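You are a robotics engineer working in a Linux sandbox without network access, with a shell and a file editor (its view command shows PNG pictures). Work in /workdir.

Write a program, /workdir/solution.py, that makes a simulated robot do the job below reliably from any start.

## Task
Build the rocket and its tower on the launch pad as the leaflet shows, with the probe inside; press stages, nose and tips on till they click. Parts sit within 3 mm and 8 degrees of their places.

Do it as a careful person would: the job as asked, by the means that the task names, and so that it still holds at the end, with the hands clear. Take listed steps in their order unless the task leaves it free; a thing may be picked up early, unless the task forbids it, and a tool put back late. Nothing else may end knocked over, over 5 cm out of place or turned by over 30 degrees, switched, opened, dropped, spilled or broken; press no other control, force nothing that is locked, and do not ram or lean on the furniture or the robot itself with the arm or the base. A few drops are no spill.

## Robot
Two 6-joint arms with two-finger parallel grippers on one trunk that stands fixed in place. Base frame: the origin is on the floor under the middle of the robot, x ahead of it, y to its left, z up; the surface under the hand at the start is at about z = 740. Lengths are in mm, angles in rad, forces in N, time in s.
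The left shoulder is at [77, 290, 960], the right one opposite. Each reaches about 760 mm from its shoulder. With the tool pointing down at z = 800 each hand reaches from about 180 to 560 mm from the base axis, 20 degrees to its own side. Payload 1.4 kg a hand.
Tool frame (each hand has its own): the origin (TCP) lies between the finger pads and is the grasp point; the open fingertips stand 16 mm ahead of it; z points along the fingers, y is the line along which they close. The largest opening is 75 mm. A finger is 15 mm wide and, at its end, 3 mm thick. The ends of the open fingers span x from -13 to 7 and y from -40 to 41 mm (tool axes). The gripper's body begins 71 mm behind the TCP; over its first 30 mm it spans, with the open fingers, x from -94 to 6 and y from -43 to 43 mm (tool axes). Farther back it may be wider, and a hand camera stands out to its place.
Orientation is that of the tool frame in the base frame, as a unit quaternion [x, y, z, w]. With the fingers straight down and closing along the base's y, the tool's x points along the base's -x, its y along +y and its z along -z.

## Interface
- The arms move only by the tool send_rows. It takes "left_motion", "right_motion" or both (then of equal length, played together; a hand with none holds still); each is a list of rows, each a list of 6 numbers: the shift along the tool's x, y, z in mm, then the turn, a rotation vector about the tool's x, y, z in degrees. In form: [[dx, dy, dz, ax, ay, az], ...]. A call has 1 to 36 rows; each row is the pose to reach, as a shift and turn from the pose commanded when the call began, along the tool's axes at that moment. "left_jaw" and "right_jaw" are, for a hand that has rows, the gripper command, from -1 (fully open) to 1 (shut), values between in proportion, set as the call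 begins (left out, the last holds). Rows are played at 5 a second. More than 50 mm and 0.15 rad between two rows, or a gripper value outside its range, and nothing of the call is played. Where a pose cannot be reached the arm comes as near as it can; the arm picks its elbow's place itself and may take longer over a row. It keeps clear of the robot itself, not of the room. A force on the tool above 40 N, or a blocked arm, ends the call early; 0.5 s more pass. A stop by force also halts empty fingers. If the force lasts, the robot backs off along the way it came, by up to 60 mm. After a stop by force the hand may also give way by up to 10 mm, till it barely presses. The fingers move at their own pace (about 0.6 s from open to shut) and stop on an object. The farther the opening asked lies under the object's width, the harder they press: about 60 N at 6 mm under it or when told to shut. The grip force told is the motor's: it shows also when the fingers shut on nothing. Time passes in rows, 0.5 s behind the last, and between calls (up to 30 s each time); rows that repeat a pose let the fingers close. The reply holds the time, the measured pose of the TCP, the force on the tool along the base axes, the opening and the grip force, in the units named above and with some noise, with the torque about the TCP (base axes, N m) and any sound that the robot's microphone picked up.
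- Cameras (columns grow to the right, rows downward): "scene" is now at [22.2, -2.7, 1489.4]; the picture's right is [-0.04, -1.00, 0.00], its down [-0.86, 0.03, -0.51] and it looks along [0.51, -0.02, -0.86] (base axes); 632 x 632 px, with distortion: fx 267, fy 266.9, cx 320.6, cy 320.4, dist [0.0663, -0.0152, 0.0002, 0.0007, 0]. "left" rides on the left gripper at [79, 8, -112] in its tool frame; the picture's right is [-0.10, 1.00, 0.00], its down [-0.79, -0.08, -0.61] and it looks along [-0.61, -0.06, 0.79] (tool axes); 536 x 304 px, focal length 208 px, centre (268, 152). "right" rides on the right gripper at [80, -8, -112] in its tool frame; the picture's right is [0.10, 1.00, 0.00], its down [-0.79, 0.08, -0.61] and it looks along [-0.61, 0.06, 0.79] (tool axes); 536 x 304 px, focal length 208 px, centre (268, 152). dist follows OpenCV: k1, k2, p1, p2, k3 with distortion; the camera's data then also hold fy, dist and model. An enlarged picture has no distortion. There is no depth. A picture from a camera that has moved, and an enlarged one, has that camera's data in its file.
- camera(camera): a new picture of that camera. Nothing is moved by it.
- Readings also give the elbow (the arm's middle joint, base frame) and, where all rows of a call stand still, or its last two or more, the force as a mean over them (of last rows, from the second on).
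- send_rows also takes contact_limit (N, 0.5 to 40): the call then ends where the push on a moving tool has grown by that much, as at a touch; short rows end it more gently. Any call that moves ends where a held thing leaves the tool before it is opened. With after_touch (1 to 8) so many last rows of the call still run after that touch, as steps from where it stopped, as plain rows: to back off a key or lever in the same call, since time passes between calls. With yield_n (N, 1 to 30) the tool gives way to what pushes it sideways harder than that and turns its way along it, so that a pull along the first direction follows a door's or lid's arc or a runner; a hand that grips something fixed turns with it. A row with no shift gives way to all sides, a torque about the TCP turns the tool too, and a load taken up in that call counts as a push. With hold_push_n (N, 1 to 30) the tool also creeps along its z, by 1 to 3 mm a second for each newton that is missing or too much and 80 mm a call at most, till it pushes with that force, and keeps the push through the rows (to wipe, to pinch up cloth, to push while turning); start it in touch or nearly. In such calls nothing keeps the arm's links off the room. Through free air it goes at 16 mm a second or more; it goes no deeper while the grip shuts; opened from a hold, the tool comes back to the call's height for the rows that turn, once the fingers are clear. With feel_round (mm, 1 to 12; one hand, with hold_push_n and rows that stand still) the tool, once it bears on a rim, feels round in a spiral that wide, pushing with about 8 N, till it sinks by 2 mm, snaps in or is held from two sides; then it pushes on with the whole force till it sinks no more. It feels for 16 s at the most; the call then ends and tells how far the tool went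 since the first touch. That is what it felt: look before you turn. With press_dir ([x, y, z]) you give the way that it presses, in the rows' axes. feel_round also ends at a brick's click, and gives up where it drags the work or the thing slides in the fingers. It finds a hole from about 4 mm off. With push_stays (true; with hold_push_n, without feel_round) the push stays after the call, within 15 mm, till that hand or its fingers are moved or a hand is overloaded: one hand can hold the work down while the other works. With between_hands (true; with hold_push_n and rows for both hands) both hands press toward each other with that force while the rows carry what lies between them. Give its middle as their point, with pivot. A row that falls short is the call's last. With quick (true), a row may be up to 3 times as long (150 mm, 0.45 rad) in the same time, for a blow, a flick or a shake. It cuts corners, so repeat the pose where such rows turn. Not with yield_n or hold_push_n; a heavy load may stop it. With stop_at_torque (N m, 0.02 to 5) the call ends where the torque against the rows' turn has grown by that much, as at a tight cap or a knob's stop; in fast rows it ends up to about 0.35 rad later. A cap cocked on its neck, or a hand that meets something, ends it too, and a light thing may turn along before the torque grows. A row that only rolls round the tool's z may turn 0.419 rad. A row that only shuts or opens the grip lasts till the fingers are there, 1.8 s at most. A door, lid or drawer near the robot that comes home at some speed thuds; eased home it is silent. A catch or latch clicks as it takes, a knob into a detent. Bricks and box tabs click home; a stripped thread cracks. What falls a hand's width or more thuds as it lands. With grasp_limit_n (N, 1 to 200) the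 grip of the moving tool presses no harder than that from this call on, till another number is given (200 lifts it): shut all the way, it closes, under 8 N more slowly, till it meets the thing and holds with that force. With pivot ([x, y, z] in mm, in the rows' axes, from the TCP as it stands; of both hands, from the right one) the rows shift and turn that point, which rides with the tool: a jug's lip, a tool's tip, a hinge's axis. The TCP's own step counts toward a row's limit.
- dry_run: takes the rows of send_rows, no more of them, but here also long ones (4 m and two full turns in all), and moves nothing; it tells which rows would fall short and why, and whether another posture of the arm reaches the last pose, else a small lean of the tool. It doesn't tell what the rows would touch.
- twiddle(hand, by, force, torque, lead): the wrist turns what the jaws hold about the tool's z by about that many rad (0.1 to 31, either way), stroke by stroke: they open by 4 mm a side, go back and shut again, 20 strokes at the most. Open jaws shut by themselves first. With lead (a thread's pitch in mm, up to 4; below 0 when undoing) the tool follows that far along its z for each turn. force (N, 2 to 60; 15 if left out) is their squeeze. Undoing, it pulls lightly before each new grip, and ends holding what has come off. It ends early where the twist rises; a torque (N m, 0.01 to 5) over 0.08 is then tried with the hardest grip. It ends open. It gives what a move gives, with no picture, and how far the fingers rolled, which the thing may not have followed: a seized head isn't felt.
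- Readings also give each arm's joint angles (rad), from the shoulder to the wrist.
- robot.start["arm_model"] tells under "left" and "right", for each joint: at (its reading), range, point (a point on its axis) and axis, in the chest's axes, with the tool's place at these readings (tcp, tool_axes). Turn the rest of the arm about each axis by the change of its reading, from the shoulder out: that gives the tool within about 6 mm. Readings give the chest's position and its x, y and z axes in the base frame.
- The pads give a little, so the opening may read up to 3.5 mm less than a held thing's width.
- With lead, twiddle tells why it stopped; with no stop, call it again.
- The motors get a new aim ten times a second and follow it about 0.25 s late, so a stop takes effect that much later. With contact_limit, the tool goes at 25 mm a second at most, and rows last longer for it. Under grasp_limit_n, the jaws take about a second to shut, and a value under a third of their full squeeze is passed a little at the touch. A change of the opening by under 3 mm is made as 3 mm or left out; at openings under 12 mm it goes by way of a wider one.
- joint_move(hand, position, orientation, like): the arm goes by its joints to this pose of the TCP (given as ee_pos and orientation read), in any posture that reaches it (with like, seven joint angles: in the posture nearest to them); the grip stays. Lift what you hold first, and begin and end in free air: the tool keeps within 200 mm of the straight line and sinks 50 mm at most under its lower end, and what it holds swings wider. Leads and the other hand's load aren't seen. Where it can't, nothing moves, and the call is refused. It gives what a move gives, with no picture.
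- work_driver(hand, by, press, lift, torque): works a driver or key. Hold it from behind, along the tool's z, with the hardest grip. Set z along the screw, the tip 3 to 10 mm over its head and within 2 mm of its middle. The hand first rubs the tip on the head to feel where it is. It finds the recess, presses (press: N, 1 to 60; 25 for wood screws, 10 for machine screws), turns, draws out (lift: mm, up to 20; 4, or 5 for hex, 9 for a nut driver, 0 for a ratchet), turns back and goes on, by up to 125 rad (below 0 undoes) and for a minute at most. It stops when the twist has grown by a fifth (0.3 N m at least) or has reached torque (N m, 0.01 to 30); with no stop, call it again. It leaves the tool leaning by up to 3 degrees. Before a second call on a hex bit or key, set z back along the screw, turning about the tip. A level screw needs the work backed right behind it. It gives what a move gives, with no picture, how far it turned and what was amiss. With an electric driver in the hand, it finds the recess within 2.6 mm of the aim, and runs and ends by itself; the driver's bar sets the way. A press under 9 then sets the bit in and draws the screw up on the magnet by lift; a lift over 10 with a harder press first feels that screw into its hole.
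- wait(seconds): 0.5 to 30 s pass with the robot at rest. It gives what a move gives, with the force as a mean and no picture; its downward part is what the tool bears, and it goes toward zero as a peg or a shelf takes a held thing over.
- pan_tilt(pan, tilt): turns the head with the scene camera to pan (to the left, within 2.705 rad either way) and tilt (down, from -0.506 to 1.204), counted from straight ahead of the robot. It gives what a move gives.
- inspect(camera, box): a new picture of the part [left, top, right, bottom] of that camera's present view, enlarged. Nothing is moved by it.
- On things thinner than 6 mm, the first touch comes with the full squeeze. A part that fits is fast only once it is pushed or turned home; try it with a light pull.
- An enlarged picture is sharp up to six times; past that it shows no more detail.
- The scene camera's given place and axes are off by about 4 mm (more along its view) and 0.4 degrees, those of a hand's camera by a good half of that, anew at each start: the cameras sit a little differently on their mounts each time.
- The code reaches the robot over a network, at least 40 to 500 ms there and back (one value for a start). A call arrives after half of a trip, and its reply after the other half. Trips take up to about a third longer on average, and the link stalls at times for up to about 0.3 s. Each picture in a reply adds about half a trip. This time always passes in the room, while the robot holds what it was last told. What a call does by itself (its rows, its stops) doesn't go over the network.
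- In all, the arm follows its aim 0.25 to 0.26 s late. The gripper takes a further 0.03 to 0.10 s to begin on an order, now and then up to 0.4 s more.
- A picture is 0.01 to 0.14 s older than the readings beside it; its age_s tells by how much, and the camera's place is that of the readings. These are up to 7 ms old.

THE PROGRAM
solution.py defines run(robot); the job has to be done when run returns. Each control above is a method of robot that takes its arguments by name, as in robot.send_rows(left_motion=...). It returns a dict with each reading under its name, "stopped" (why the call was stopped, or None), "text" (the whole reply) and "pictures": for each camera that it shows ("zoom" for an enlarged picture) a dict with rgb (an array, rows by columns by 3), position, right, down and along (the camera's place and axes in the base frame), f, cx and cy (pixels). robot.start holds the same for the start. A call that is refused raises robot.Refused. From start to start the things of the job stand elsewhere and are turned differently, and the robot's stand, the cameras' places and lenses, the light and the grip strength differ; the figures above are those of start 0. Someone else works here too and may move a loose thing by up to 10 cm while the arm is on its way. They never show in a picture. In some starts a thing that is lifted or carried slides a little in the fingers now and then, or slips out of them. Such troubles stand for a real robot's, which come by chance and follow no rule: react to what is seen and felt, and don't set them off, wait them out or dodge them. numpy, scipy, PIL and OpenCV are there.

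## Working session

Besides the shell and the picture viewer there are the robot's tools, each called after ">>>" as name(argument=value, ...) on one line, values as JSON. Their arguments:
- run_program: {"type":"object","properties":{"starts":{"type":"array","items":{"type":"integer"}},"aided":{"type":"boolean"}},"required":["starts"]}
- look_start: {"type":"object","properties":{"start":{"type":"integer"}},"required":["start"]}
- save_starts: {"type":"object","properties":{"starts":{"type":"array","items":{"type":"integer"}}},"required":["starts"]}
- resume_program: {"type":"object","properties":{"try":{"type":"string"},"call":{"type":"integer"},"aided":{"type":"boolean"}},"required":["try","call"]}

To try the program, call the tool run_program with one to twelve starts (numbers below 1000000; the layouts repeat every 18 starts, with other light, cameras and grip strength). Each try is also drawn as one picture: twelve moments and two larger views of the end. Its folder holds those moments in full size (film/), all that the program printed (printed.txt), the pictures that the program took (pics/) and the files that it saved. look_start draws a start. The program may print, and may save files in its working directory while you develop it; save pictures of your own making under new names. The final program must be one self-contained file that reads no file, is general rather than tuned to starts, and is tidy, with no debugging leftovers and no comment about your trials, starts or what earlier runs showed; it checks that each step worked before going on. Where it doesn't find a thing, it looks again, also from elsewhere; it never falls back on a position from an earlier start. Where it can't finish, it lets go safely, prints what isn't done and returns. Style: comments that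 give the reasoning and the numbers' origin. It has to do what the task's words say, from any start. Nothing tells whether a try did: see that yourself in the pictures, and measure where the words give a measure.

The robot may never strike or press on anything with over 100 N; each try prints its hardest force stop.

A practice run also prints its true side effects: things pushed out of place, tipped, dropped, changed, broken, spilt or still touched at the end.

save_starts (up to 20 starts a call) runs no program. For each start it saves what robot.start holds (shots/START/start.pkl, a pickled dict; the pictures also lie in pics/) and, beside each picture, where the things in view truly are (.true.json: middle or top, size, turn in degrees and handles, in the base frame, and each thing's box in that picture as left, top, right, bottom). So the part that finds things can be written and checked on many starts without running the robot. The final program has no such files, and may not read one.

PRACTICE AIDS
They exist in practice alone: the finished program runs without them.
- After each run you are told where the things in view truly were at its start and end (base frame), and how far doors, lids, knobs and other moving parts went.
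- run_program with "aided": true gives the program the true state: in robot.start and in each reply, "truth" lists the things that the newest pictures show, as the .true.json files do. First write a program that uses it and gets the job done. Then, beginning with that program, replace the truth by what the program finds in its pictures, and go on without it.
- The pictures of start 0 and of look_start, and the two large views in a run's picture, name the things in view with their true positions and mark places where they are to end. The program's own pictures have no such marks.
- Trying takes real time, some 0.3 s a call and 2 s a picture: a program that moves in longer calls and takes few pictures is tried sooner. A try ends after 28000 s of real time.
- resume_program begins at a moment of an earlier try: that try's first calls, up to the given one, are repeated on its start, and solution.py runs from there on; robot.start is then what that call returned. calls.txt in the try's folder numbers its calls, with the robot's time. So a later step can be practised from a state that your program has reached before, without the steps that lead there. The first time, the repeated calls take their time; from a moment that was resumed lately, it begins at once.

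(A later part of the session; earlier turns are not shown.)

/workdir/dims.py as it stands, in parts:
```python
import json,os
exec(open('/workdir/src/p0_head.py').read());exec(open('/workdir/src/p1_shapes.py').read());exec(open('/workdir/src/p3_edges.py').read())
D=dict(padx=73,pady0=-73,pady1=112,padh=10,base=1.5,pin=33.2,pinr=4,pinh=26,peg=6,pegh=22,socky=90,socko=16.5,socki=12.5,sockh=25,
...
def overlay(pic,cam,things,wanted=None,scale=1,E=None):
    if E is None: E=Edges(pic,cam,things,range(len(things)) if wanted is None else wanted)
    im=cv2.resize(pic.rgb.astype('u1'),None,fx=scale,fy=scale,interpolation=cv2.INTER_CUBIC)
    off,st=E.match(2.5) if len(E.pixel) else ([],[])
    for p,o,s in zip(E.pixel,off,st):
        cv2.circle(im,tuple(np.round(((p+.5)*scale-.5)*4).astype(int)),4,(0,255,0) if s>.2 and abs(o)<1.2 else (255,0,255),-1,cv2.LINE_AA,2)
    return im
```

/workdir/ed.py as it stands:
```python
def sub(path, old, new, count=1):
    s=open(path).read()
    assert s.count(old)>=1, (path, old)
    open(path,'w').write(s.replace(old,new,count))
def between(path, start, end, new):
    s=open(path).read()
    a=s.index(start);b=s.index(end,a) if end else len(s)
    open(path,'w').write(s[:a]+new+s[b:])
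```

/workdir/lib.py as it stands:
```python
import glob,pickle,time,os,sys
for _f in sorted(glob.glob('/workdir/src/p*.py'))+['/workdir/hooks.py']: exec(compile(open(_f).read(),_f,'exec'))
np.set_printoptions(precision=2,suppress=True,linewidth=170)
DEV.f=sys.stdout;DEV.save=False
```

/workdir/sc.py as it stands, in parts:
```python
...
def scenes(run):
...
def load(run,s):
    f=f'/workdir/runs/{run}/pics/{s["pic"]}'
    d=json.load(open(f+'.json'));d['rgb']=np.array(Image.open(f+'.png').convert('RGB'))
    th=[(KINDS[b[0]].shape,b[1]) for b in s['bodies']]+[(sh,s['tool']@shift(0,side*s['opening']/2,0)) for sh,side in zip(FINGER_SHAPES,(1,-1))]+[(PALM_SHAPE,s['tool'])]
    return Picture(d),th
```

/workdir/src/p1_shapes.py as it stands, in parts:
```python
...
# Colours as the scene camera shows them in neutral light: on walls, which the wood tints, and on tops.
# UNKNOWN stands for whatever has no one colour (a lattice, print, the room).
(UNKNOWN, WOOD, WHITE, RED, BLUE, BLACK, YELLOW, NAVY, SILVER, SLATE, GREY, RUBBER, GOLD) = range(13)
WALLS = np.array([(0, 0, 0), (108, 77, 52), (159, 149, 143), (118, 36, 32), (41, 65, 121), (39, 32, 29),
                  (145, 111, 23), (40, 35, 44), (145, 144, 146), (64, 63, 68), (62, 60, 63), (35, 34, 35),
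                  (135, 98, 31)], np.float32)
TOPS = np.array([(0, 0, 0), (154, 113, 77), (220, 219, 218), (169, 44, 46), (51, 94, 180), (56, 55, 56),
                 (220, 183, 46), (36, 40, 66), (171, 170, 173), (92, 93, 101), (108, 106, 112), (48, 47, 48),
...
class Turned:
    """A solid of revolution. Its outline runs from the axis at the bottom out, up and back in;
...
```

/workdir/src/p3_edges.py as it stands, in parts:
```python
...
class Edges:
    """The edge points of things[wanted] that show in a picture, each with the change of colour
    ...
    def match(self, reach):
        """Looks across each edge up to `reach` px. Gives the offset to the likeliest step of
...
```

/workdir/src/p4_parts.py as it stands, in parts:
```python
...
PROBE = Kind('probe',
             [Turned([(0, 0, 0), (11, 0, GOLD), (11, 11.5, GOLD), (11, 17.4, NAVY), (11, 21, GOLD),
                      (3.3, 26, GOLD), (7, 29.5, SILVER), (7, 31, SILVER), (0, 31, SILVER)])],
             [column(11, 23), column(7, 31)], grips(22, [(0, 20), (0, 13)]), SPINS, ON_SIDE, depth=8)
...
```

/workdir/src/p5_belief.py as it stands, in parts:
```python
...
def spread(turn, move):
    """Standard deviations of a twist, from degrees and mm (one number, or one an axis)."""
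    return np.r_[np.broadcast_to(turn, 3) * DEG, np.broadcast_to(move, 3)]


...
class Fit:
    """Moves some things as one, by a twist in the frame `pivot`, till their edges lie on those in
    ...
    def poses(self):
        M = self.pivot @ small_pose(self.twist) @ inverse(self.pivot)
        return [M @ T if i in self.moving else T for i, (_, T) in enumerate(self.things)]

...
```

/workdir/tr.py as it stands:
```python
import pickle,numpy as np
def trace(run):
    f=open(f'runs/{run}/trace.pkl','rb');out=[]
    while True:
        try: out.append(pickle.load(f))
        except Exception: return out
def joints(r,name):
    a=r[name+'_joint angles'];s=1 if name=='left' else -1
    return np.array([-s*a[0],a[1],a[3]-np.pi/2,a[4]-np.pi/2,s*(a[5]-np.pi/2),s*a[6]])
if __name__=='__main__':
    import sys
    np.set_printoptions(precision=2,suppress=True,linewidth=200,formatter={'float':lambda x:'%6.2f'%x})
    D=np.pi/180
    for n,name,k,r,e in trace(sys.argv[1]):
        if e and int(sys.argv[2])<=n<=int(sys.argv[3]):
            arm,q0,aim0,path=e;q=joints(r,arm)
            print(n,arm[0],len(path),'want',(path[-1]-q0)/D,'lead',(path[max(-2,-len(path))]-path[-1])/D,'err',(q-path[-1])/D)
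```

```bash
cd /workdir && cat src/p0_head.py src/p2_kinematics.py src/p3_edges.py src/p5_belief.py
```

```text
import collections
import itertools

import cv2
import numpy as np
from scipy.spatial import ConvexHull
from scipy.spatial.transform import Rotation

# ---------------------------------------------------------------------------
# Poses (4 x 4 matrices, mm) and twists (turn in rad, then shift in mm)
# ---------------------------------------------------------------------------

TABLE_Z = 740.0
DEG = np.pi / 180


def pose(R=None, t=(0, 0, 0)):
    T = np.eye(4)
    if R is not None:
        T[:3, :3] = R
    T[:3, 3] = t
    return T


def shift(x, y, z):
    return pose(t=(x, y, z))


def rot(axis, angle):
    """A turn about the x (0), y (1) or z (2) axis."""
    T = np.eye(4)
    i, j = (axis + 1) % 3, (axis + 2) % 3
    T[i, i] = T[j, j] = np.cos(angle)
    T[j, i] = np.sin(angle)
    T[i, j] = -T[j, i]
    return T


def inverse(T):
    return pose(T[:3, :3].T, -T[:3, :3].T @ T[:3, 3])


def apply(T, points):
    return np.asarray(points, float) @ T[:3, :3].T + T[:3, 3]


def small_pose(twist):
    return pose(Rotation.from_rotvec(twist[:3]).as_matrix(), twist[3:])


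def twist_of(T):
    return np.r_[Rotation.from_matrix(T[:3, :3]).as_rotvec(), T[:3, 3]]


def adjoint(T):
    """Takes a twist in the frame T to the same twist in T's parent frame."""
    A = np.zeros((6, 6))
    A[:3, :3] = A[3:, 3:] = T[:3, :3]
    A[3:, :3] = np.cross(T[:3, 3], T[:3, :3].T).T
    return A


def unit(v):
    return v / (np.linalg.norm(v, axis=-1, keepdims=True) + 1e-12)


def wrap(angle, period=2 * np.pi):
    return (angle + period / 2) % period - period / 2


def yaw_of(T):
    return np.arctan2(T[1, 0], T[0, 0])


def on_table(x, y, yaw=0.0):
    return shift(x, y, TABLE_Z) @ rot(2, yaw)

# ---------------------------------------------------------------------------
# The arm: robot.start["arm_model"] in closed form. The joints q are the heading, three pitch
# joints, the wrist's roll and its twist; poses are in the frame of the first joint.
# ---------------------------------------------------------------------------

Q_MIN = np.array([-2.0, -1.5, -1.25, -3.1, -1.53, -2.05])   # the elbow stays 5 degrees from straight
Q_MAX = np.array([2.0, 2.05, 1.48, -0.035, 1.53, 2.05])
AXES = (2, 1, 1, 1, 0, 2)
LINKS = np.array([(20, 0, 0), (0, 0, 264), (245, 0, 60), (0, 0, -74), (0, 0, 0), (-44, 0, -166.3)], float)
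FULL_OPENING = 75.0
TOOL_DOWN = np.diag([-1.0, 1.0, -1.0, 1.0])
PINCH = np.array([0.5, 0.0, 9.0])       # the middle of the fingers' last 15 mm, in the tool frame


def joint_frames(q):
    """For joints (..., 6): the frames (..., 7, 4, 4) of the six joints and of the tool."""
    q = np.asarray(q, float)
    frames = np.empty(q.shape[:-1] + (7, 4, 4))
    T = np.broadcast_to(np.eye(4), q.shape[:-1] + (4, 4)).copy()
    for k, axis in enumerate(AXES):
        i, j = (axis + 1) % 3, (axis + 2) % 3
        c, s = np.cos(q[..., k, None]), np.sin(q[..., k, None])
        T[..., i], T[..., j] = c * T[..., i] + s * T[..., j], c * T[..., j] - s * T[..., i]
        frames[..., k, :, :] = T
        T[..., :3, 3] += T[..., :3, :3] @ LINKS[k]
    frames[..., 6, :, :] = T @ TOOL_DOWN
    return frames


def forward(q):
    return joint_frames(q)[..., 6, :, :]


def backward(T):
    """Joints for tool poses (..., 4, 4), elbow up; NaN where the arm is too short."""
    R = T[..., :3, :3] * np.diag(TOOL_DOWN)[:3]
    wrist = T[..., :3, 3] - R @ LINKS[5]
    heading = np.arctan2(wrist[..., 1], wrist[..., 0])
    c, s = np.cos(heading)[..., None], np.sin(heading)[..., None]
    ahead, aside = c * R[..., 0, :] + s * R[..., 1, :], c * R[..., 1, :] - s * R[..., 0, :]
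    pitch = np.arctan2(ahead[..., 2], R[..., 2, 2])
    x = np.hypot(wrist[..., 0], wrist[..., 1]) - LINKS[0, 0] - LINKS[3, 2] * np.sin(pitch)
    z = wrist[..., 2] - LINKS[3, 2] * np.cos(pitch)
    upper, fore = np.linalg.norm(LINKS[1:3], axis=1)
    with np.errstate(invalid='ignore'):
        bend = np.arccos((x * x + z * z - upper ** 2 - fore ** 2) / (2 * upper * fore))
    shoulder = np.arctan2(x, z) - np.arctan2(fore * np.sin(bend), upper + fore * np.cos(bend))
    elbow = bend - np.arctan2(LINKS[2, 0], LINKS[2, 2])
    return np.stack([heading, shoulder, elbow, pitch - shoulder - elbow,
                     -np.arcsin(np.clip(aside[..., 2], -1, 1)), np.arctan2(aside[..., 0], aside[..., 1])], -1)


def screws(q):
    """The twist (6 x 6, one column a joint) that each joint gives the tool."""
    frames = joint_frames(q)
    axes = frames[range(6), :3, AXES]
    return np.vstack([axes.T, np.cross(frames[:6, :3, 3], axes).T])


def gravity_torques(q):
    """About what each joint carries (N m), with half a kilogram to a kilogram and a half a link."""
    frames = joint_frames(q)
    places = frames[:, :3, 3]
    centres = np.vstack([(places[:4] + places[1:5]) / 2, places[4], apply(frames[6], (-40, 0, -100))])
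    weights = 9.81 * np.array([0, 1.5, 1.0, 0.5, 0.4, 0.75])
    loads = np.c_[-centres[:, 1], centres[:, 0], np.zeros((6, 3)), -np.ones(6)] * weights[:, None]
    return (screws(q).T * np.cumsum(loads[::-1], 0)[::-1]).sum(1) / 1000


def finger_back(z):
    """A finger is a wedge: straight at x = 7 on the camera's side, slanting on the other."""
    return np.interp(z, (-51, -39, 16), (-94, -60, -6))


def finger_thickness(z):
    return np.interp(z, (-60, 16), (27, 3))


def finger_balls():
    """Balls (x, y from the inner face, z, radius) that fill a finger."""
    balls = []
    for z, n in ((14.5, 3), (9, 4), (3, 4), (-4, 4), (-12, 4), (-21, 4), (-31, 4), (-43, 4), (-57, 5)):
        r = finger_thickness(z) / 2
        balls += [(x, r, z, r) for x in np.linspace(7.5 - 0.8 * r, finger_back(z) + 0.8 * r, n)]
    return np.array(balls)


FINGER_BALLS = finger_balls()
# The gripper's plate and motors, and the camera on its stalk (tool frame).
HAND_BALLS = np.array([(x, y, -80, 17) for x in (-4, -28, -52, -76) for y in (-30, 0, 30)]
                      + [(-46, 0, z, 34) for z in (-108, -138, -166)] + [(-70, 0, -98, 22)]
                      + [(x, 0, -115, 10) for x in (8, 26, 44, 62)] + [(83, 0, -120, 15)]
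                      + [(x, y, z, 3) for x, z in ((99, -121), (88, -107)) for y in (-16, 0, 16)], float)
# Balls along the links: (joint frame, x, y, z, radius).
LINK_BALLS = np.array([(3, 0, 0, 0, 48), (3, 0, 0, -45, 42), (3, 45, 0, -74, 38), (3, 80, 0, -74, 38)]
                      + [(2, x, 0, 60, 42) for x in (0, 50, 100, 150, 200)]
                      + [(1, 0, 0, z, 46) for z in (0, 60, 120, 180, 264)], float)


def hand_balls(tool, opening):
    """Centres (n, m, 3) and radii (m) of the balls that fill the hand at n tool poses."""
    local = np.zeros((len(tool), 2, len(FINGER_BALLS), 3)) + FINGER_BALLS[:, :3]
    local[..., 1] = (local[..., 1] + np.reshape(opening, (-1, 1, 1)) / 2) * [[1], [-1]]
    local = np.concatenate([local.reshape(len(tool), -1, 3), np.tile(HAND_BALLS[:, :3], (len(tool), 1, 1))], 1)
    return (local @ tool[:, :3, :3].transpose(0, 2, 1) + tool[:, None, :3, 3],
            np.r_[FINGER_BALLS[:, 3], FINGER_BALLS[:, 3], HAND_BALLS[:, 3]])


def link_balls(shoulder, q):
    frames = (shoulder @ joint_frames(q))[:, LINK_BALLS[:, 0].astype(int)]
    return np.einsum('nmij,mj->nmi', frames[..., :3, :3], LINK_BALLS[:, 1:4]) + frames[..., :3, 3], LINK_BALLS[:, 4]


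FINGER_SHAPES = [Shape([Block([(x, side * y, z) for z in (16, -50) for x in (7.3, finger_back(max(z, -39)))
                               for y in (0, finger_thickness(z))], RUBBER),
                        box((-94, 8), (0, side * 28), (-66, -44), UNKNOWN)]) for side in (1, -1)]
PALM_SHAPE = Shape([box((-94, 13), (-75, 75), (-90, -58), UNKNOWN)])



# ---------------------------------------------------------------------------
# Pictures: where a shape's edges should show, and where they do
# ---------------------------------------------------------------------------

class Picture:
    """A picture without distortion; `given` is the camera's pose as the robot reports it."""

    def __init__(self, data):
        self.rgb = np.asarray(data['rgb'], np.float32)
        self.f = data['f']
        self.centre = np.array([data['cx'], data['cy']]) - 0.5    # as array indices
        self.size = np.array(self.rgb.shape[1::-1])
        axes = np.array([data['right'], data['down'], data['along']]).T
        self.given = pose(Rotation.from_matrix(axes).as_matrix(), data['position'])
        self.turn = np.eye(4)       # from the camera to the picture, where that is not as it was taken
        self.faintest = 0.1         # the strength from which an edge counts as met
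        self.blurred = {}

    def lens(self):
        return np.array([[self.f, 0, self.centre[0]], [0, self.f, self.centre[1]], [0, 0, 1]])

    def pixels(self, points):
        """Pixels of points that are given in the camera's frame."""
        return self.centre + self.f * points[..., :2] / np.maximum(points[..., 2:], 1e-3)

    def rays(self, pixels):
        return unit(np.c_[(pixels - self.centre) / self.f, np.ones(len(pixels))])

    def inside(self, pixels, margin=0):
        return np.all((pixels >= margin) & (pixels <= self.size - 1 - margin), axis=-1)

    def sample(self, pixels, blur=0.6):
        """Colours at an (n, m, 2) array of pixels."""
        if blur not in self.blurred:
            self.blurred[blur] = cv2.GaussianBlur(self.rgb, (0, 0), blur)
        return cv2.remap(self.blurred[blur], pixels.astype(np.float32), None, cv2.INTER_LINEAR,
                         borderMode=cv2.BORDER_REPLICATE)


def cast(things, eye, rays):
    """Follows rays (base frame) into a list of (shape, pose). Gives the distance, the index of
    the thing met (-1 for none), its colour's name and the colour to be expected in a picture."""
    with np.errstate(divide='ignore'):
        depth = np.where(rays[:, 2] < -0.02, (TABLE_Z - eye[2]) / rays[:, 2], np.inf)
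    colour = np.where(np.isfinite(depth), WOOD, UNKNOWN)
    which, upward = np.full(len(rays), -1), np.ones(len(rays))
    for i, (shape, T) in enumerate(things):
        to_centre = apply(T, shape.centre) - eye
        near = np.flatnonzero(to_centre @ to_centre - np.maximum(rays @ to_centre, 0) ** 2 < shape.radius ** 2)
        if len(near):
            t, normal, c = shape.hit(apply(inverse(T), eye), rays[near] @ T[:3, :3])
            first = t < depth[near]
            k = near[first]
            depth[k], which[k], colour[k], upward[k] = t[first], i, c[first], normal[first] @ T[2, :3]
    return depth, which, colour, WALLS[colour] + (TOPS - WALLS)[colour] * upward[:, None]


class Edges:
    """The edge points of things[wanted] that show in a picture, each with the change of colour
    that is expected across it. Rays cast just to both sides of a point tell both."""

    def __init__(self, picture, camera, things, wanted, spacing=3.0):
        eye, to_camera = camera[:3, 3], inverse(camera)
        found = [(np.zeros((0, 3)),) * 2 + (np.zeros(0, int),) * 2]
        for i in wanted:
            shape, T = things[i]
            centre = apply(to_camera @ T, shape.centre)
            reach = 2 * picture.f * shape.radius / max(centre[2] - shape.radius, 1)
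            if centre[2] > -shape.radius and picture.inside(picture.pixels(centre), -reach):
                points, along = shape.edges(apply(inverse(T), eye))
                every = int(spacing * np.linalg.norm(centre) / picture.f / EDGE_STEP) + 1
                index = np.arange(0, len(points), every)
                found.append((points[index], along[index], np.full(len(index), i), index))
        self.picture = picture
        self.points, self.along, self.owner, self.index = (np.concatenate(part) for part in zip(*found))
        self.place(camera, [T for _, T in things])
        self.keep((self.seen[:, 2] > 25) & picture.inside(self.pixel, 2))

        distance = np.linalg.norm(self.seen, axis=1)
        aside = np.maximum(1.2, 0.3 * picture.f / distance)[:, None] * self.normal
        rays = picture.rays(np.vstack([self.pixel - aside, self.pixel + aside])) @ camera[:3, :3].T
        depth, which, colour, rgb = (a.reshape(2, len(distance), *a.shape[1:]) for a in cast(things, eye, rays))
        slack = 1.0 + 7.0 * distance / picture.f + 0.02 * distance
        own = (which == self.owner) & (np.abs(depth - distance) < slack)
        # Either side may be lit more or less than expected, so a change of hue counts more than one of brightness.
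        values, vectors = np.linalg.eigh(np.eye(3) + np.einsum('kni,knj->nij', rgb, rgb) / 85 ** 2)
        self.whiten = vectors / np.sqrt(values)[:, None]
        self.contrast = np.einsum('nc,ncd->nd', rgb[1] - rgb[0], self.whiten)
        # How surely each would show: a crease between faces of one colour is lost in the hand's shadow.
        self.clear = np.minimum(np.linalg.norm(self.contrast, axis=1), 50) * np.where(colour[0] == colour[1], 0.25, 1)
        self.keep(own.any(0) & (depth > distance - slack).all(0) & (colour != UNKNOWN).all(0)
                  & (np.linalg.norm(rgb[1] - rgb[0], axis=1) > 20))

    def keep(self, mask):
        for name, value in list(vars(self).items()):
            if isinstance(value, np.ndarray):
                setattr(self, name, value[mask])

    def place(self, camera, poses):
        """Projects the points for these poses of the camera and the things."""
        T = (inverse(camera) @ np.array(poses))[self.owner]
        self.seen = np.einsum('nij,nj->ni', T[:, :3, :3], self.points) + T[:, :3, 3]
        ahead = self.seen + 0.1 * np.einsum('nij,nj->ni', T[:, :3, :3], self.along)
        self.pixel = self.picture.pixels(self.seen)
        self.normal = unit(self.picture.pixels(ahead) - self.pixel)[:, ::-1] * [-1, 1]

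    def jacobian(self):
        """Pixels across the edge for a twist of its thing, taken in the camera's frame."""
        n, p = self.normal, self.seen
        g = np.c_[n, -(n * p[:, :2]).sum(1) / p[:, 2]] * self.picture.f / p[:, 2:]
        return np.c_[np.cross(p, g), g]

    def strength(self, change):
        """How much (n, m, 3) changes of colour look like the expected ones, from 0 to 1."""
        size = np.linalg.norm(self.contrast, axis=1)[:, None]
        along = np.maximum(np.einsum('nmc,nc->nm', change, self.contrast) / size, 0)
        alike = along / (np.linalg.norm(change, axis=2) + 0.5)
        return along * alike ** 2 / (along + 0.25 * size + 2)

    def match(self, reach):
        """Looks across each edge up to `reach` px. Gives the offset to the likeliest step of
        colour, and that step's strength."""
        step = 0.5 if reach <= 4 else 1.0 if reach <= 10 else 2.0
        s = np.arange(-int(reach / step) - 3, int(reach / step) + 4) * step
        line = self.pixel[:, None] + s[:, None] * self.normal[:, None]
        tangent = max(1.0, step) * (self.normal[:, ::-1] * [1, -1])[:, None]
        colour = sum(self.picture.sample(line + k * tangent, max(0.6, step * 0.7)) for k in (-1, 0, 1)) / 3
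        change, s = (colour[:, 4:] - colour[:, :-4]) @ self.whiten, s[2:-2]
        steep = np.einsum('nmc,nc->nm', change, self.contrast)
        peak = (steep[:, 1:-1] >= steep[:, :-2]) & (steep[:, 1:-1] > steep[:, 2:])
        strength = self.strength(change)[:, 1:-1] * peak * self.picture.inside(line[:, 3:-3], 1)
        k = (strength * np.exp(-0.5 * (s[1:-1] / reach) ** 2)).argmax(1)
        rows = np.arange(len(k))
        a, b, c = (steep[rows, k + j] for j in range(3))
        return s[k + 1] + step * np.clip(0.5 * (a - c) / (a - 2 * b + c - 1e-9), -0.5, 0.5), strength[rows, k]

    def score(self, pixels, width):
        """Mean strength of the edges when they are put at (n, m, 2) pixels, for each of the m."""
        aside = width * self.normal[:, None]
        blur = max(0.6, round(0.6 * width, 1))
        change = self.picture.sample(pixels + aside, blur) - self.picture.sample(pixels - aside, blur)
        return (self.strength(change @ self.whiten) * self.picture.inside(pixels)).mean(0)


# ---------------------------------------------------------------------------
# What is known: one Kalman filter holds the errors of the arms, of the cameras and of all poses,
# so that each picture improves both the things in it and the arm that carries the camera.
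# ---------------------------------------------------------------------------

def spread(turn, move):
    """Standard deviations of a twist, from degrees and mm (one number, or one an axis)."""
    return np.r_[np.broadcast_to(turn, 3) * DEG, np.broadcast_to(move, 3)]


class Belief:
    SIZE = 300      # six numbers for each frame and 24 for each arm, with room to spare

    def __init__(self):
        self.P = np.zeros((self.SIZE, self.SIZE))
        self.members, self.used = [], 0

    def enrol(self, member, count):
        self.members.append(member)
        self.used += count
        return slice(self.used - count, self.used)

    def reset(self, slot, covariance):
        self.P[slot], self.P[:, slot] = 0, 0
        self.P[slot, slot] = covariance

    def update(self, A, information, pull):
        """Takes in a measurement of A x, given in information form about the present values."""
        PA = self.P @ A.T
        damping = np.linalg.inv(np.eye(len(A)) + information @ A @ PA)
        step = PA @ damping @ pull
        self.P -= PA @ damping @ information @ PA.T
        self.P = (self.P + self.P.T) / 2
        for member in self.members:
            member.correct(step[member.slot])


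class Frame:
    """An estimated pose T in a parent frame (None: the base). Its error is a twist in itself."""

    def __init__(self, belief, parent, T, sigma):
        self.belief, self.slot = belief, belief.enrol(self, 6)
        self.put(parent, T, sigma)

    def put(self, parent, T, sigma, axes=np.eye(4)):
        """Starts afresh; `sigma` holds along `axes`, a pose in this frame."""
        self.parent, self.T = parent, T
        self.belief.reset(self.slot, 0)
        self.loosen(sigma, axes)

    def loosen(self, sigma, axes=np.eye(4)):
        B = adjoint(axes) * sigma
        self.belief.P[self.slot, self.slot] += B @ B.T

    def settle(self, T, sigma):
        """Takes it as known, to `sigma`, that the pose is T."""
        A = np.eye(Belief.SIZE)[self.slot]
        self.belief.update(A, np.diag(sigma ** -2), twist_of(inverse(self.T) @ T) / sigma ** 2)

    def correct(self, step):
        self.T = self.T @ small_pose(step)

    def world(self):
        return self.parent.world() @ self.T if self.parent else self.T

    def jacobian(self):
        """This frame's twist in the base frame for each error in the filter."""
        J = self.parent.jacobian() if self.parent else np.zeros((6, Belief.SIZE))
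        J[:, self.slot] += adjoint(self.world())
        return J


class Body(Frame):
    """A thing on the table, in the rack, in a hand or on the rocket."""

    def __init__(self, belief, kind, parent=None, T=np.eye(4), sigma=np.zeros(6)):
        self.kind = kind
        self.built = False          # has it been put in its place, and checked there?
        self.clicked = False
        self.lost = parent is None
        self.doubts = 0             # pictures in a row that should have shown it and did not
        super().__init__(belief, parent, T, sigma)

    def relabel(self, turn):
        """Turns its frame by one of the turns after which it is the same."""
        self.T, A, P = self.T @ turn, adjoint(inverse(turn)), self.belief.P
        P[self.slot] = A @ P[self.slot]
        P[:, self.slot] = P[:, self.slot] @ A.T

    def line(self):
        """It, and the bodies that it stands on."""
        return [self] + (self.parent.line() if isinstance(self.parent, Body) else [])


class Fit:
    """Moves some things as one, by a twist in the frame `pivot`, till their edges lie on those in
    a picture. `prior` is the twist's covariance. `share` is the part of the edges that is met."""

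    FEWEST = 12     # edge points under which a picture tells nothing

    def __init__(self, picture, camera, things, moving, pivot, prior, rng):
        self.picture, self.camera, self.things, self.moving, self.pivot = picture, camera, things, moving, pivot
        self.twist, self.information = np.zeros(6), np.zeros((6, 6))
        self.share = self.count = 0
        values, vectors = np.linalg.eigh(prior)
        self.root = vectors * np.sqrt(np.maximum(values, 1e-14))    # twist = root @ (unit normal numbers)
        self.normal_twist = np.zeros(6)
        edges = self.edges(3.0)
        if edges is not None and self.blur(edges) > 1.5:
            self.search(rng)
            edges = self.edges(3.0)
        if edges is not None:
            self.refine(edges)

    def poses(self):
        M = self.pivot @ small_pose(self.twist) @ inverse(self.pivot)
        return [M @ T if i in self.moving else T for i, (_, T) in enumerate(self.things)]

    def edges(self, spacing):
        things = [(shape, T) for (shape, _), T in zip(self.things, self.poses())]
        edges = Edges(self.picture, self.camera, things, self.moving, spacing)
        return edges if len(edges.pixel) >= self.FEWEST * 3 / spacing else None

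    def slopes(self, edges):
        return edges.jacobian() @ adjoint(inverse(self.camera) @ self.pivot) @ self.root

    def blur(self, edges):
        """How far (px) the edges may be off."""
        return np.sqrt((self.slopes(edges) ** 2).sum(1).mean())

    def search(self, rng):
        """Draws poses from the prior, then ever closer round the best ones."""
        edges = self.edges(5.0)
        if edges is None:
            return
        edges.keep(rng.permutation(len(edges.pixel))[:160])
        local = apply(inverse(self.pivot) @ self.camera, edges.seen)
        to_camera = inverse(self.camera) @ self.pivot
        blur, scale, best = self.blur(edges), 1.3, np.zeros((1, 6))
        while True:
            draws = np.vstack([best, best[rng.integers(len(best), size=900)] + scale * rng.standard_normal((900, 6))])
            twists = draws @ self.root.T
            moved = local @ Rotation.from_rotvec(twists[:, :3]).as_matrix().transpose(0, 2, 1) + twists[:, None, 3:]
            pixels = self.picture.pixels(apply(to_camera, moved)).transpose(1, 0, 2)
            score = edges.score(pixels, max(1.0, 0.3 * scale * blur)) - 0.004 * (draws ** 2).sum(1)
            best = draws[np.argsort(-score)[:12]]
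            if scale * blur < 2.5:
                break
            scale *= 0.5
        self.normal_twist = best[0]
        self.twist = self.root @ self.normal_twist

    def refine(self, edges):
        for reach in (4, 3, 2, 2):
            edges.place(self.camera, self.poses())
            offset, strength = edges.match(reach)
            noise = max(0.45, reach / 4)
            # Neighbouring points share their errors: four of them count as one.
            weight = strength * (strength > 0.1) / (1 + (offset / noise) ** 2) ** 2 / noise ** 2 / 4
            J = edges.jacobian() @ adjoint(inverse(self.camera) @ self.pivot)
            self.information = J.T @ (J * weight[:, None])
            self.pull = J.T @ (weight * offset) + self.information @ self.twist
            self.normal_twist = np.linalg.solve(np.eye(6) + self.root.T @ self.information @ self.root,
                                                self.root.T @ self.pull)
            self.twist = self.root @ self.normal_twist
        self.share = np.average((strength > self.picture.faintest) & (np.abs(offset) < 1.3), weights=edges.clear)
        self.count = len(offset)
        self.surprise = np.linalg.norm(self.normal_twist)

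    def measurement(self, floor):
        """Information and pull, allowing for an error of `floor` in the shape itself."""
        damping = np.linalg.inv(np.eye(6) + self.information * floor ** 2)
        return damping @ self.information, damping @ self.pull
```

```bash
cd /workdir && cat turnfit.py sc.py && cat v.sh && cat replay.py && ls runs/024_start1 | head -20
```

```text
"""Bundle fit of a turned part's outline from close-ups."""
from sc import *
def run(name,runs,minpts=120,iters=3):
    kind=KINDS[name];S=kind.shape.solids[0];n=len(S.r);data=[]
    for run in runs:
        for s in scenes(run):
            if 'zoom' not in s['pic']: continue
            for i,b in enumerate(s['bodies']):
                if b[0]==name and b[4] and b[4][0]>minpts and b[4][1]>.15 and not b[2]:
                    p,th=load(run,s);data.append([p,th,s['cam'],i])
    data=data[::len(data)//45+1]
    r0,z0=S.r.copy(),S.z.copy()
    for it in range(iters):
        H=np.eye(2*n)/.7**2;g=-np.r_[S.r-r0,S.z-z0]/.7**2;res=[]
        H[n+1,n+1]+=1e4;g[n+1]-=1e4*(S.z[1]-z0[1])
        big=np.flatnonzero(r0==r0.max())
        H[big,big]+=3e3;g[big]-=3e3*(S.r-r0)[big]
        for d in data:
            p,th,cam,i=d;tw=np.zeros(6);W=np.diag(spread(2,1.5)**-2)
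            for k,reach in enumerate((7,5,4,3) if it==0 else (4,3)):
                E=Edges(p,cam,th,[i]);off,st=E.match(reach);T=th[i][1]
                noise=max(.7,reach/3.5);w=st*(st>.08)/(1+(off/noise)**2)**2/noise**2/4
                J=E.jacobian()@adjoint(inverse(cam)@T)
                A=J.T@(J*w[:,None])+W
                step=np.linalg.solve(A,J.T@(w*off));th[i]=(th[i][0],T@small_pose(step))
            rr=np.hypot(*E.points[:,:2].T);zz=E.points[:,2]
            t=np.clip(((rr[:,None]-S.r[:-1])*S.dr+(zz[:,None]-S.z[:-1])*S.dz)/(S.dr**2+S.dz**2+1e-9),0,1)
            k=np.hypot(rr[:,None]-S.r[:-1]-t*S.dr,zz[:,None]-S.z[:-1]-t*S.dz).argmin(1);t=t[np.arange(len(k)),k]
            Wt=np.zeros((len(k),n));Wt[np.arange(len(k)),k]=1-t;Wt[np.arange(len(k)),k+1]=t
            rad=(J[:,3:5]*E.points[:,:2]).sum(1)/(rr+1e-9)
            B=np.c_[Wt*rad[:,None],Wt*J[:,5:6]]
            C=B.T@(J*w[:,None]);Ai=np.linalg.inv(A)
            H+=B.T@(B*w[:,None])-C@Ai@C.T;g+=B.T@(w*off)-C@Ai@J.T@(w*off);res.append(np.mean((st>.1)&(abs(off)<1.3)))
        x=np.linalg.solve(H,g);S.r=S.r+x[:n];S.z=S.z+x[n:];S.r[r0==0]=0
        flat=np.flatnonzero(np.abs(np.diff(z0))<.05)
        sd=np.sqrt(np.diag(np.linalg.inv(H)))
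        for k in flat:
            w=sd[n+k:n+k+2]**-2;S.z[k:k+2]=S.z[k:k+2]@w/w.sum()
        S.dr,S.dz=np.diff(S.r),np.diff(S.z);kind.shape.__init__(kind.shape.solids)
        print(name,len(data),'met',np.mean(res).round(2))
    for k in range(n): print('   r %5.1f -> %6.2f +-%.2f   z %5.1f -> %6.2f +-%.2f'%(r0[k],S.r[k],sd[k],z0[k],S.z[k],sd[n+k]))
if __name__=='__main__':
    runs=sys.argv[1].split(',')
    for name in sys.argv[2:]: run(name,runs,60 if name=='tip' else 120)
from lib import *
import json
from PIL import Image
KINDS={k.name:k for k in [PAD,RACK]+[s[0] for s in STEPS]}
def scenes(run):
    D=f'/workdir/runs/{run}'
    if os.path.exists(D+'/scenes.pkl'): return pickle.load(open(D+'/scenes.pkl','rb'))
    F=sorted((f[:-5] for f in os.listdir(D+'/pics') if f.endswith('json') and not f.startswith('000')),key=lambda f:int(f.split('_')[0]))
    f=open(D+'/scenes2.pkl','rb');out=[]
    while True:
        try: s=pickle.load(f)
        except Exception: return out
        s['pic']=F[s['pic']];out.append(s)
def load(run,s):
    f=f'/workdir/runs/{run}/pics/{s["pic"]}'
    d=json.load(open(f+'.json'));d['rgb']=np.array(Image.open(f+'.png').convert('RGB'))
    th=[(KINDS[b[0]].shape,b[1]) for b in s['bodies']]+[(sh,s['tool']@shift(0,side*s['opening']/2,0)) for sh,side in zip(FINGER_SHAPES,(1,-1))]+[(PALM_SHAPE,s['tool'])]
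    return Picture(d),th
#!/bin/bash
# compact view of a log: v.sh run [from-pattern] [lines]
sed -n "/${2:-.}/,\$p" runs/$1/log.txt | grep -v "found\|  pic \|travel\|stops so far" | awk '/hover/{h++;next} /slide|press/{n++;last=$0;next} {if(h)printf "      (%d hovers)\n",h; if(n)printf "      (%d) %s\n",n,last; h=0;n=0;print}' | sed 's/  */ /g' | cut -c1-${W:-130} | grep -v "lifted True\|gripped" | head -${3:-60}
"""Replays a try with its own program; records the scene at each picture into runs/RUN/scenes.pkl."""
import sys,os,json,pickle,numpy as np
from PIL import Image
from tr import trace
run=sys.argv[1];D=f'/workdir/runs/{run}'
T=trace(run);start=int(run.split('start')[1])
FILES=sorted((f[:-5] for f in os.listdir(D+'/pics') if f.endswith('json') and not f.startswith('000')),key=lambda f:int(f.split('_')[0]))
def pic(f):
    d=json.load(open(f'{D}/pics/{f}.json'));d['rgb']=np.array(Image.open(f'{D}/pics/{f}.png').convert('RGB'));return d
class End(BaseException): pass
class R:
    class Refused(Exception): pass
    start=pickle.load(open(f'/workdir/shots/{start}/start.pkl','rb'));i=0;truth=None
    def __getattr__(s,name):
        def call(**k):
            if s.i>=len(T): raise End
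            n,nm,kk,r,e=T[s.i];s.i+=1
            if nm!=name: print('diverged',n,nm,name);raise End
            r=dict(r)
            if name in('camera','inspect'):
                key='zoom' if name=='inspect' else k['camera'];s.lastpic=FILES.pop(0);r['pictures']={key:pic(s.lastpic)}
                if name=='inspect' and k['box']!=kk['box']: print('box differs',n,k['box'],kk['box'])
            return r
        return call
os.makedirs(f'/tmp/rp/{run}',exist_ok=True);os.chdir(f'/tmp/rp/{run}')
G={};exec(compile(open(D+'/solution.py').read(),'solution','exec'),G)
r=R();out=[];DEV=G['DEV'];DEV.save=False;old=DEV.observed
def observed(job,p,camera,bodies):
    old(job,p,camera,bodies);arm=camera.parent
    if arm: out.append(dict(n=DEV.n,pic=r.lastpic,cam=camera.world()@p.turn,tool=arm.world(),opening=arm.opening,
        bodies=[(b.kind.name,b.world(),b.built,b is arm.held,getattr(b,'last',None) if b in bodies else None) for b in job.bodies()]))
DEV.observed=observed
try: G['run'](r)
except End: pass
pickle.dump(out,open(D+'/scenes.pkl','wb'));print(run,len(out))
calls.txt
film
film.png
log.txt
ov
pics
printed.txt
scenes2.pkl
solution.py
tiles.pkl
trace.pkl
```

```bash
cd /workdir && python3 - <<'E'
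from ed import *
sub('src/p4_parts.py',"""[Turned([(0, 0, 0), (11, 0, GOLD), (11, 11.5, GOLD), (11, 17.4, NAVY), (11, 21, GOLD),
                      (3.3, 26, GOLD), (7, 29.5, SILVER), (7, 31, SILVER), (0, 31, SILVER)])],""","""[Turned([(0, 0, 0), (11, 0, GOLD), (11, 11.5, GOLD), (11, 16.6, NAVY), (11, 21.4, GOLD),
                      (3.5, 25.5, GOLD), (6.9, 29.5, GOLD), (7, 30.8, SILVER), (0, 30.8, SILVER)])],""")
E
cat > pv.py <<'E'
"""Refits close-ups of a kind with the present model; montage with overlay."""
from sc import *
name=sys.argv[2];rng=np.random.default_rng(0);ims=[]
show=[int(a) for a in sys.argv[3].split(',')] if len(sys.argv)>3 else []
k=0
for run in sys.argv[1].split(','):
    for s in scenes(run):
        if 'zoom' not in s['pic']: continue
        for i,b in enumerate(s['bodies']):
            if b[0]==name and b[4] and b[4][0]>60 and not b[2]:
                p,th=load(run,s)
                f=Fit(p,s['cam'],th,[i],th[i][1],np.diag(spread(2,2)**2),rng)
                th=[(sh,T) for (sh,_),T in zip(th,f.poses())]
                print(k,run,s['n'],'held' if b[3] else '    ','was %d %.2f'%b[4][:2],'now %d %.2f'%(f.count,f.share),'up %.2f'%th[i][1][2,2],f.twist/spread(1,1))
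                if k in show:
                    E=Edges(p,s['cam'],th,[i]);off,st=E.match(2.5)
                    lo=np.maximum(E.pixel.min(0)-15,0).astype(int);hi=np.minimum(E.pixel.max(0)+15,p.size).astype(int)
                    raw=p.rgb.clip(0,255).astype('u1')[lo[1]:hi[1],lo[0]:hi[0]];z=300/max(raw.shape[:2])
                    raw=cv2.resize(raw,None,fx=z,fy=z,interpolation=cv2.INTER_CUBIC);im=raw.copy()
                    for q,o,t in zip((E.pixel-lo+.5)*z-.5,off,st): cv2.circle(im,tuple(np.round(q*4).astype(int).tolist()),5,(0,255,0) if t>.1 and abs(o)<1.3 else (255,0,255),-1,cv2.LINE_AA,2)
                    c=np.zeros((600,300,3),'u1');c[:raw.shape[0],:raw.shape[1]]=raw;c[300:300+raw.shape[0],:raw.shape[1]]=im;ims.append(c)
                k+=1
if ims: Image.fromarray(np.hstack(ims)).save('tmp/pv.png')
E
export OMP_NUM_THREADS=1; python3 pv.py 024_start1,024_start2,024_start3 probe 2>&1 | cut -c1-150
```

```text
0 024_start1 174      was 208 0.50 now 200 0.68 up 1.00 [ 0.02  0.35  0.01 -0.36  0.47  0.28]
1 024_start1 175 held was 167 0.52 now 156 0.73 up 1.00 [-0.06 -0.08 -0.01  0.01  0.15  0.19]
2 024_start1 177 held was 169 0.47 now 154 0.69 up 1.00 [-0.59  0.28  0.04 -0.38 -0.19  0.25]
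3 024_start1 178 held was 168 0.57 now 153 0.79 up 1.00 [-0.38  0.15 -0.   -0.42  0.11  0.36]
4 024_start1 179 held was 168 0.57 now 153 0.78 up 1.00 [-0.21  0.17 -0.   -0.53  0.34  0.43]
5 024_start1 180 held was 138 0.45 now 129 0.71 up 1.00 [-0.17  0.14 -0.   -0.73  0.57  0.58]
6 024_start1 181      was 167 0.55 now 164 0.79 up 1.00 [-0.43 -0.24 -0.01 -0.03  0.02  0.31]
7 024_start2 166      was 191 0.38 now 180 0.57 up 1.00 [ 0.29 -0.35 -0.    1.06  0.76 -0.5 ]
8 024_start2 169      was 203 0.32 now 201 0.73 up 1.00 [ 0.22 -0.14  0.    1.08  1.4  -0.05]
9 024_start2 172      was 191 0.37 now 192 0.75 up 1.00 [-0.12 -0.29  0.04  0.99 -1.13 -0.24]
10 024_start2 175      was 208 0.39 now 203 0.68 up 1.00 [ 0.09  0.   -0.    0.67  1.6  -0.16]
11 024_start2 178      was 188 0.42 now 186 0.69 up 1.00 [-0.04 -0.   -0.   -0.07 -1.03 -0.72]
12 024_start2 181      was 208 0.31 now 202 0.69 up 1.00 [-0.36  0.28  0.1   0.37  1.86 -0.23]
13 024_start2 184      was 186 0.56 now 183 0.72 up 1.00 [ 0.22  0.06 -0.01  0.54  0.1  -0.11]
14 024_start2 185 held was 149 0.20 now 159 0.53 up 1.00 [ 0.17 -1.1  -0.02 -0.76 -0.4   0.04]
15 024_start2 187 held was 153 0.34 now 153 0.60 up 1.00 [ 0.08 -0.59  0.05  0.14 -0.08 -0.24]
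16 024_start2 188      was 209 0.57 now 205 0.78 up 1.00 [-0.08 -0.52  0.01 -0.28 -0.07  0.26]
17 024_start2 190      was 186 0.61 now 193 0.82 up 1.00 [ 0.38  0.14 -0.    0.02  0.22  0.13]
18 024_start2 191      was 207 0.40 now 202 0.67 up 1.00 [-0.01 -0.22  0.02  0.86  0.12  0.2 ]
19 024_start2 194      was 206 0.43 now 202 0.78 up 1.00 [-0.2   0.21  0.08 -0.9   0.2   0.24]
20 024_start2 197      was 204 0.53 now 203 0.72 up 1.00 [ 0.05 -0.35 -0.05 -0.05 -0.02  0.17]
21 024_start2 198 held was 173 0.43 now 171 0.56 up 1.00 [ 0.18  0.16 -0.05  0.31 -0.06  0.03]
22 024_start2 200 held was 174 0.51 now 169 0.66 up 1.00 [ 0.2  -0.19 -0.01 -0.33 -0.04  0.2 ]
23 024_start2 201      was 210 0.56 now 203 0.80 up 1.00 [ 0.31 -0.24  0.   -0.61  0.01  0.42]
24 024_start2 203      was 207 0.53 now 200 0.71 up 1.00 [ 0.12 -0.36  0.03 -0.32 -0.02  0.22]
25 024_start2 204 held was 177 0.44 now 177 0.56 up 1.00 [ 0.14  0.21  0.02  0.13 -0.34  0.08]
26 024_start2 206 held was 179 0.51 now 176 0.64 up 1.00 [ 0.13 -0.1   0.02 -0.49 -0.08  0.23]
27 024_start2 207      was 189 0.58 now 205 0.77 up 1.00 [-0.18 -0.51  0.03 -0.43 -0.11  0.39]
28 024_start2 209      was 206 0.55 now 201 0.72 up 1.00 [ 0.07 -0.29  0.   -0.25 -0.03  0.21]
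29 024_start2 210 held was 170 0.38 now 166 0.47 up 1.00 [ 0.23  0.29 -0.01  0.32 -0.15  0.2 ]
30 024_start2 212 held was 165 0.51 now 162 0.63 up 1.00 [ 0.21 -0.21 -0.02 -0.32 -0.02  0.19]
31 024_start2 213      was 210 0.58 now 199 0.78 up 1.00 [ 0.1  -0.65 -0.   -0.3  -0.    0.36]
32 024_start3 169      was 204 0.52 now 197 0.73 up 1.00 [ 0.31 -0.46 -0.02  0.29  0.2   0.11]
33 024_start3 170 held was 158 0.44 now 153 0.64 up 1.00 [1.15 0.11 0.03 0.56 1.01 0.61]
34 024_start3 172 held was 158 0.47 now 152 0.64 up 1.00 [ 0.55  0.01  0.   -0.07 -0.02  0.23]
35 024_start3 173      was 181 0.57 now 195 0.79 up 1.00 [ 0.26 -0.52  0.    0.12 -0.08  0.27]
36 024_start3 175      was 204 0.50 now 197 0.71 up 1.00 [ 0.21 -0.48  0.01  0.24  0.21  0.13]
37 024_start3 176 held was 165 0.46 now 159 0.67 up 1.00 [ 0.43 -0.19  0.01  0.08  0.14  0.17]
38 024_start3 178 held was 166 0.48 now 160 0.65 up 1.00 [ 0.45 -0.18 -0.    0.05  0.07  0.21]
39 024_start3 179      was 183 0.58 now 194 0.73 up 1.00 [ 0.32 -0.49  0.   -0.2  -0.28  0.52]
40 024_start3 181      was 206 0.48 now 197 0.70 up 1.00 [ 0.19 -0.34  0.   -0.04 -0.07  0.24]
41 024_start3 182 held was 170 0.48 now 160 0.67 up 1.00 [ 0.57 -0.15 -0.    0.05  0.09  0.22]
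42 024_start3 184 held was 175 0.39 now 165 0.58 up 1.00 [ 0.59 -1.11 -0.   -0.12  0.01  0.57]
43 024_start3 187 held was 171 0.49 now 163 0.69 up 1.00 [ 0.19 -0.22 -0.   -0.19 -0.08  0.28]
44 024_start3 188      was 196 0.57 now 195 0.74 up 1.00 [-0.13 -0.73  0.   -0.34 -0.33  0.6 ]
45 024_start3 190      was 206 0.49 now 199 0.69 up 1.00 [-0.   -0.5  -0.01 -0.17 -0.12  0.33]
46 024_start3 191 held was 163 0.48 now 156 0.65 up 1.00 [ 0.06 -0.38 -0.02 -0.02 -0.02  0.23]
47 024_start3 193 held was 152 0.37 now 145 0.60 up 1.00 [ 0.72  0.28 -0.   -0.35  0.37  0.16]
48 024_start3 196 held was 163 0.49 now 157 0.66 up 1.00 [ 0.24 -0.26 -0.03 -0.11 -0.14  0.28]
49 024_start3 197      was 197 0.60 now 195 0.77 up 1.00 [ 0.46 -0.29  0.   -0.16 -0.1   0.39]
50 024_start3 199      was 205 0.47 now 201 0.69 up 1.00 [ 0.05 -0.24 -0.01  0.12  0.09  0.17]
51 024_start3 200 held was 164 0.50 now 157 0.66 up 1.00 [ 0.23 -0.1   0.01  0.03  0.05  0.13]
52 024_start3 202 held was 173 0.35 now 156 0.57 up 1.00 [-0.04 -0.85  0.    0.01  0.04  0.36]
53 024_start3 205 held was 167 0.50 now 157 0.66 up 1.00 [ 0.14 -0.    0.01 -0.13  0.01  0.12]
54 024_start3 206      was 196 0.58 now 192 0.74 up 1.00 [ 0.09 -0.61  0.01 -0.34  0.12  0.54]
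55 024_start3 208      was 205 0.47 now 201 0.67 up 1.00 [-0.12 -0.31 -0.07 -0.13 -0.04  0.25]
56 024_start3 209 held was 168 0.47 now 165 0.65 up 1.00 [-0.05 -0.24 -0.02 -0.41  0.04  0.29]
57 024_start3 211 held was 172 0.33 now 171 0.57 up 1.00 [ 0.61  0.65  0.   -0.49  0.37  0.12]
58 024_start3 214 held was 173 0.49 now 169 0.63 up 1.00 [ 0.09  0.01  0.   -0.27 -0.52  0.31]
59 024_start3 215      was 204 0.56 now 197 0.73 up 1.00 [ 0.28 -0.31  0.   -0.17 -0.43  0.47]
```

```bash
cd /workdir && export OMP_NUM_THREADS=1; python3 pv.py 024_start1,024_start2,024_start3 probe 0,7,29,42 >/dev/null; python3 turnfit.py 024_start1,024_start2,024_start3 probe
```

```text
probe 30 met 0.63
probe 30 met 0.65
probe 30 met 0.66
   r   0.0 ->   0.00 +-0.70   z   0.0 ->   0.00 +-0.70
   r  11.0 ->  10.99 +-0.02   z   0.0 ->   0.00 +-0.01
   r  11.0 ->  11.01 +-0.02   z  11.5 ->  11.42 +-0.06
   r  11.0 ->  11.00 +-0.02   z  16.6 ->  16.49 +-0.06
   r  11.0 ->  11.00 +-0.02   z  21.4 ->  21.49 +-0.07
   r   3.5 ->   3.77 +-0.32   z  25.5 ->  25.51 +-0.36
   r   6.9 ->   6.85 +-0.10   z  29.5 ->  29.57 +-0.08
   r   7.0 ->   7.08 +-0.04   z  30.8 ->  30.69 +-0.07
   r   0.0 ->   0.00 +-0.70   z  30.8 ->  30.69 +-0.70
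```

View /workdir/tmp/pv.png

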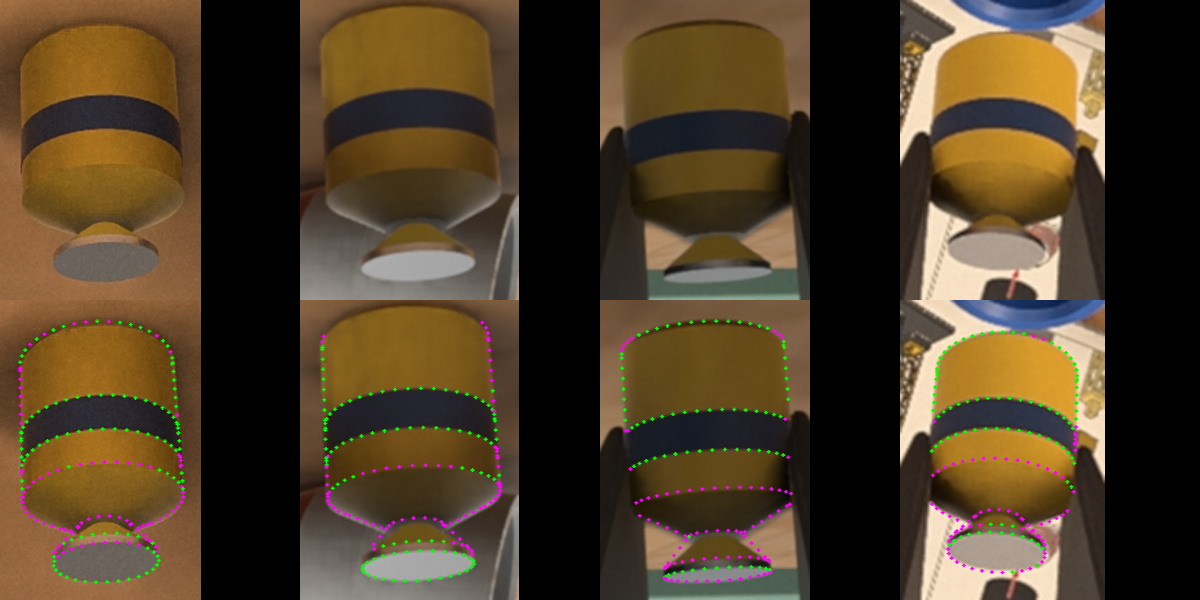

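```bash
cd /workdir && python3 - <<'E'
from ed import *
sub('src/p1_shapes.py',"""# UNKNOWN stands for whatever has no one colour (a lattice, print, the room).
(UNKNOWN, WOOD, WHITE, RED, BLUE, BLACK, YELLOW, NAVY, SILVER, SLATE, GREY, RUBBER, GOLD) = range(13)
WALLS = np.array([(0, 0, 0), (108, 77, 52),""","""# UNKNOWN stands for whatever has no one colour (a lattice, print, the room). GLINT is gold that mirrors
# what is near: the head sees its colour, but no edge can be foretold on it.
(UNKNOWN, GLINT, WOOD, WHITE, RED, BLUE, BLACK, YELLOW, NAVY, SILVER, SLATE, GREY, RUBBER, GOLD) = range(14)
WALLS = np.array([(0, 0, 0), (135, 98, 31), (108, 77, 52),""")
sub('src/p1_shapes.py',"TOPS = np.array([(0, 0, 0), (154, 113, 77),","TOPS = np.array([(0, 0, 0), (205, 163, 74), (154, 113, 77),")
sub('src/p3_edges.py',"(colour != UNKNOWN).all(0)","(colour > GLINT).all(0)")
sub('src/p4_parts.py',"""(11, 11.5, GOLD), (11, 16.6, NAVY), (11, 21.4, GOLD),
                      (3.5, 25.5, GOLD), (6.9, 29.5, GOLD), (7, 30.8, SILVER), (0, 30.8, SILVER)])],""","""(11, 11.45, GOLD), (11, 16.5, NAVY), (11, 21.5, GOLD),
                      (3.5, 25.5, GLINT), (6.9, 29.5, GLINT), (7, 30.7, SILVER), (0, 30.7, SILVER)])],""")
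E
export OMP_NUM_THREADS=1; python3 pv.py 024_start1,024_start2,024_start3 probe 2>&1 | awk '{print $(NF-9),$(NF-8),$(NF-7)}' | head -0; python3 pv.py 024_start1,024_start2,024_start3 probe | grep -o "now [0-9]* [0-9.]*" | awk '{printf "%s ",$3}'; echo; python3 pv.py 024_start1,024_start2,024_start3,024_start5,023_start0 nose 0,1,2,3 | cut -c1-140
```

```text
0.78 0.92 0.85 0.91 0.88 0.83 0.79 0.86 0.84 0.85 0.81 0.89 0.83 0.84 0.71 0.74 0.91 0.85 0.85 0.91 0.87 0.75 0.86 0.90 0.86 0.74 0.83 0.90 0.87 0.64 0.81 0.89 0.86 0.84 0.86 0.89 0.83 0.86 0.85 0.89 0.81 0.86 0.69 0.84 0.84 0.80 0.84 0.73 0.85 0.86 0.82 0.86 0.66 0.89 0.91 0.84 0.84 0.61 0.80 0.83 
0 024_start1 183      was 147 0.41 now 147 0.51 up -0.25 [-0.11  0.    0.    1.37  0.47  2.65]Traceback (most recent call last):
  File "/workdir/pv.py", line 7, in <module>
    for s in scenes(run):
             ~~~~~~^^^^^
  File "/workdir/sc.py", line 9, in scenes
    f=open(D+'/scenes2.pkl','rb');out=[]
FileNotFoundError: [Errno 2] No such file or directory: '/workdir/runs/023_start0/scenes2.pkl'
```

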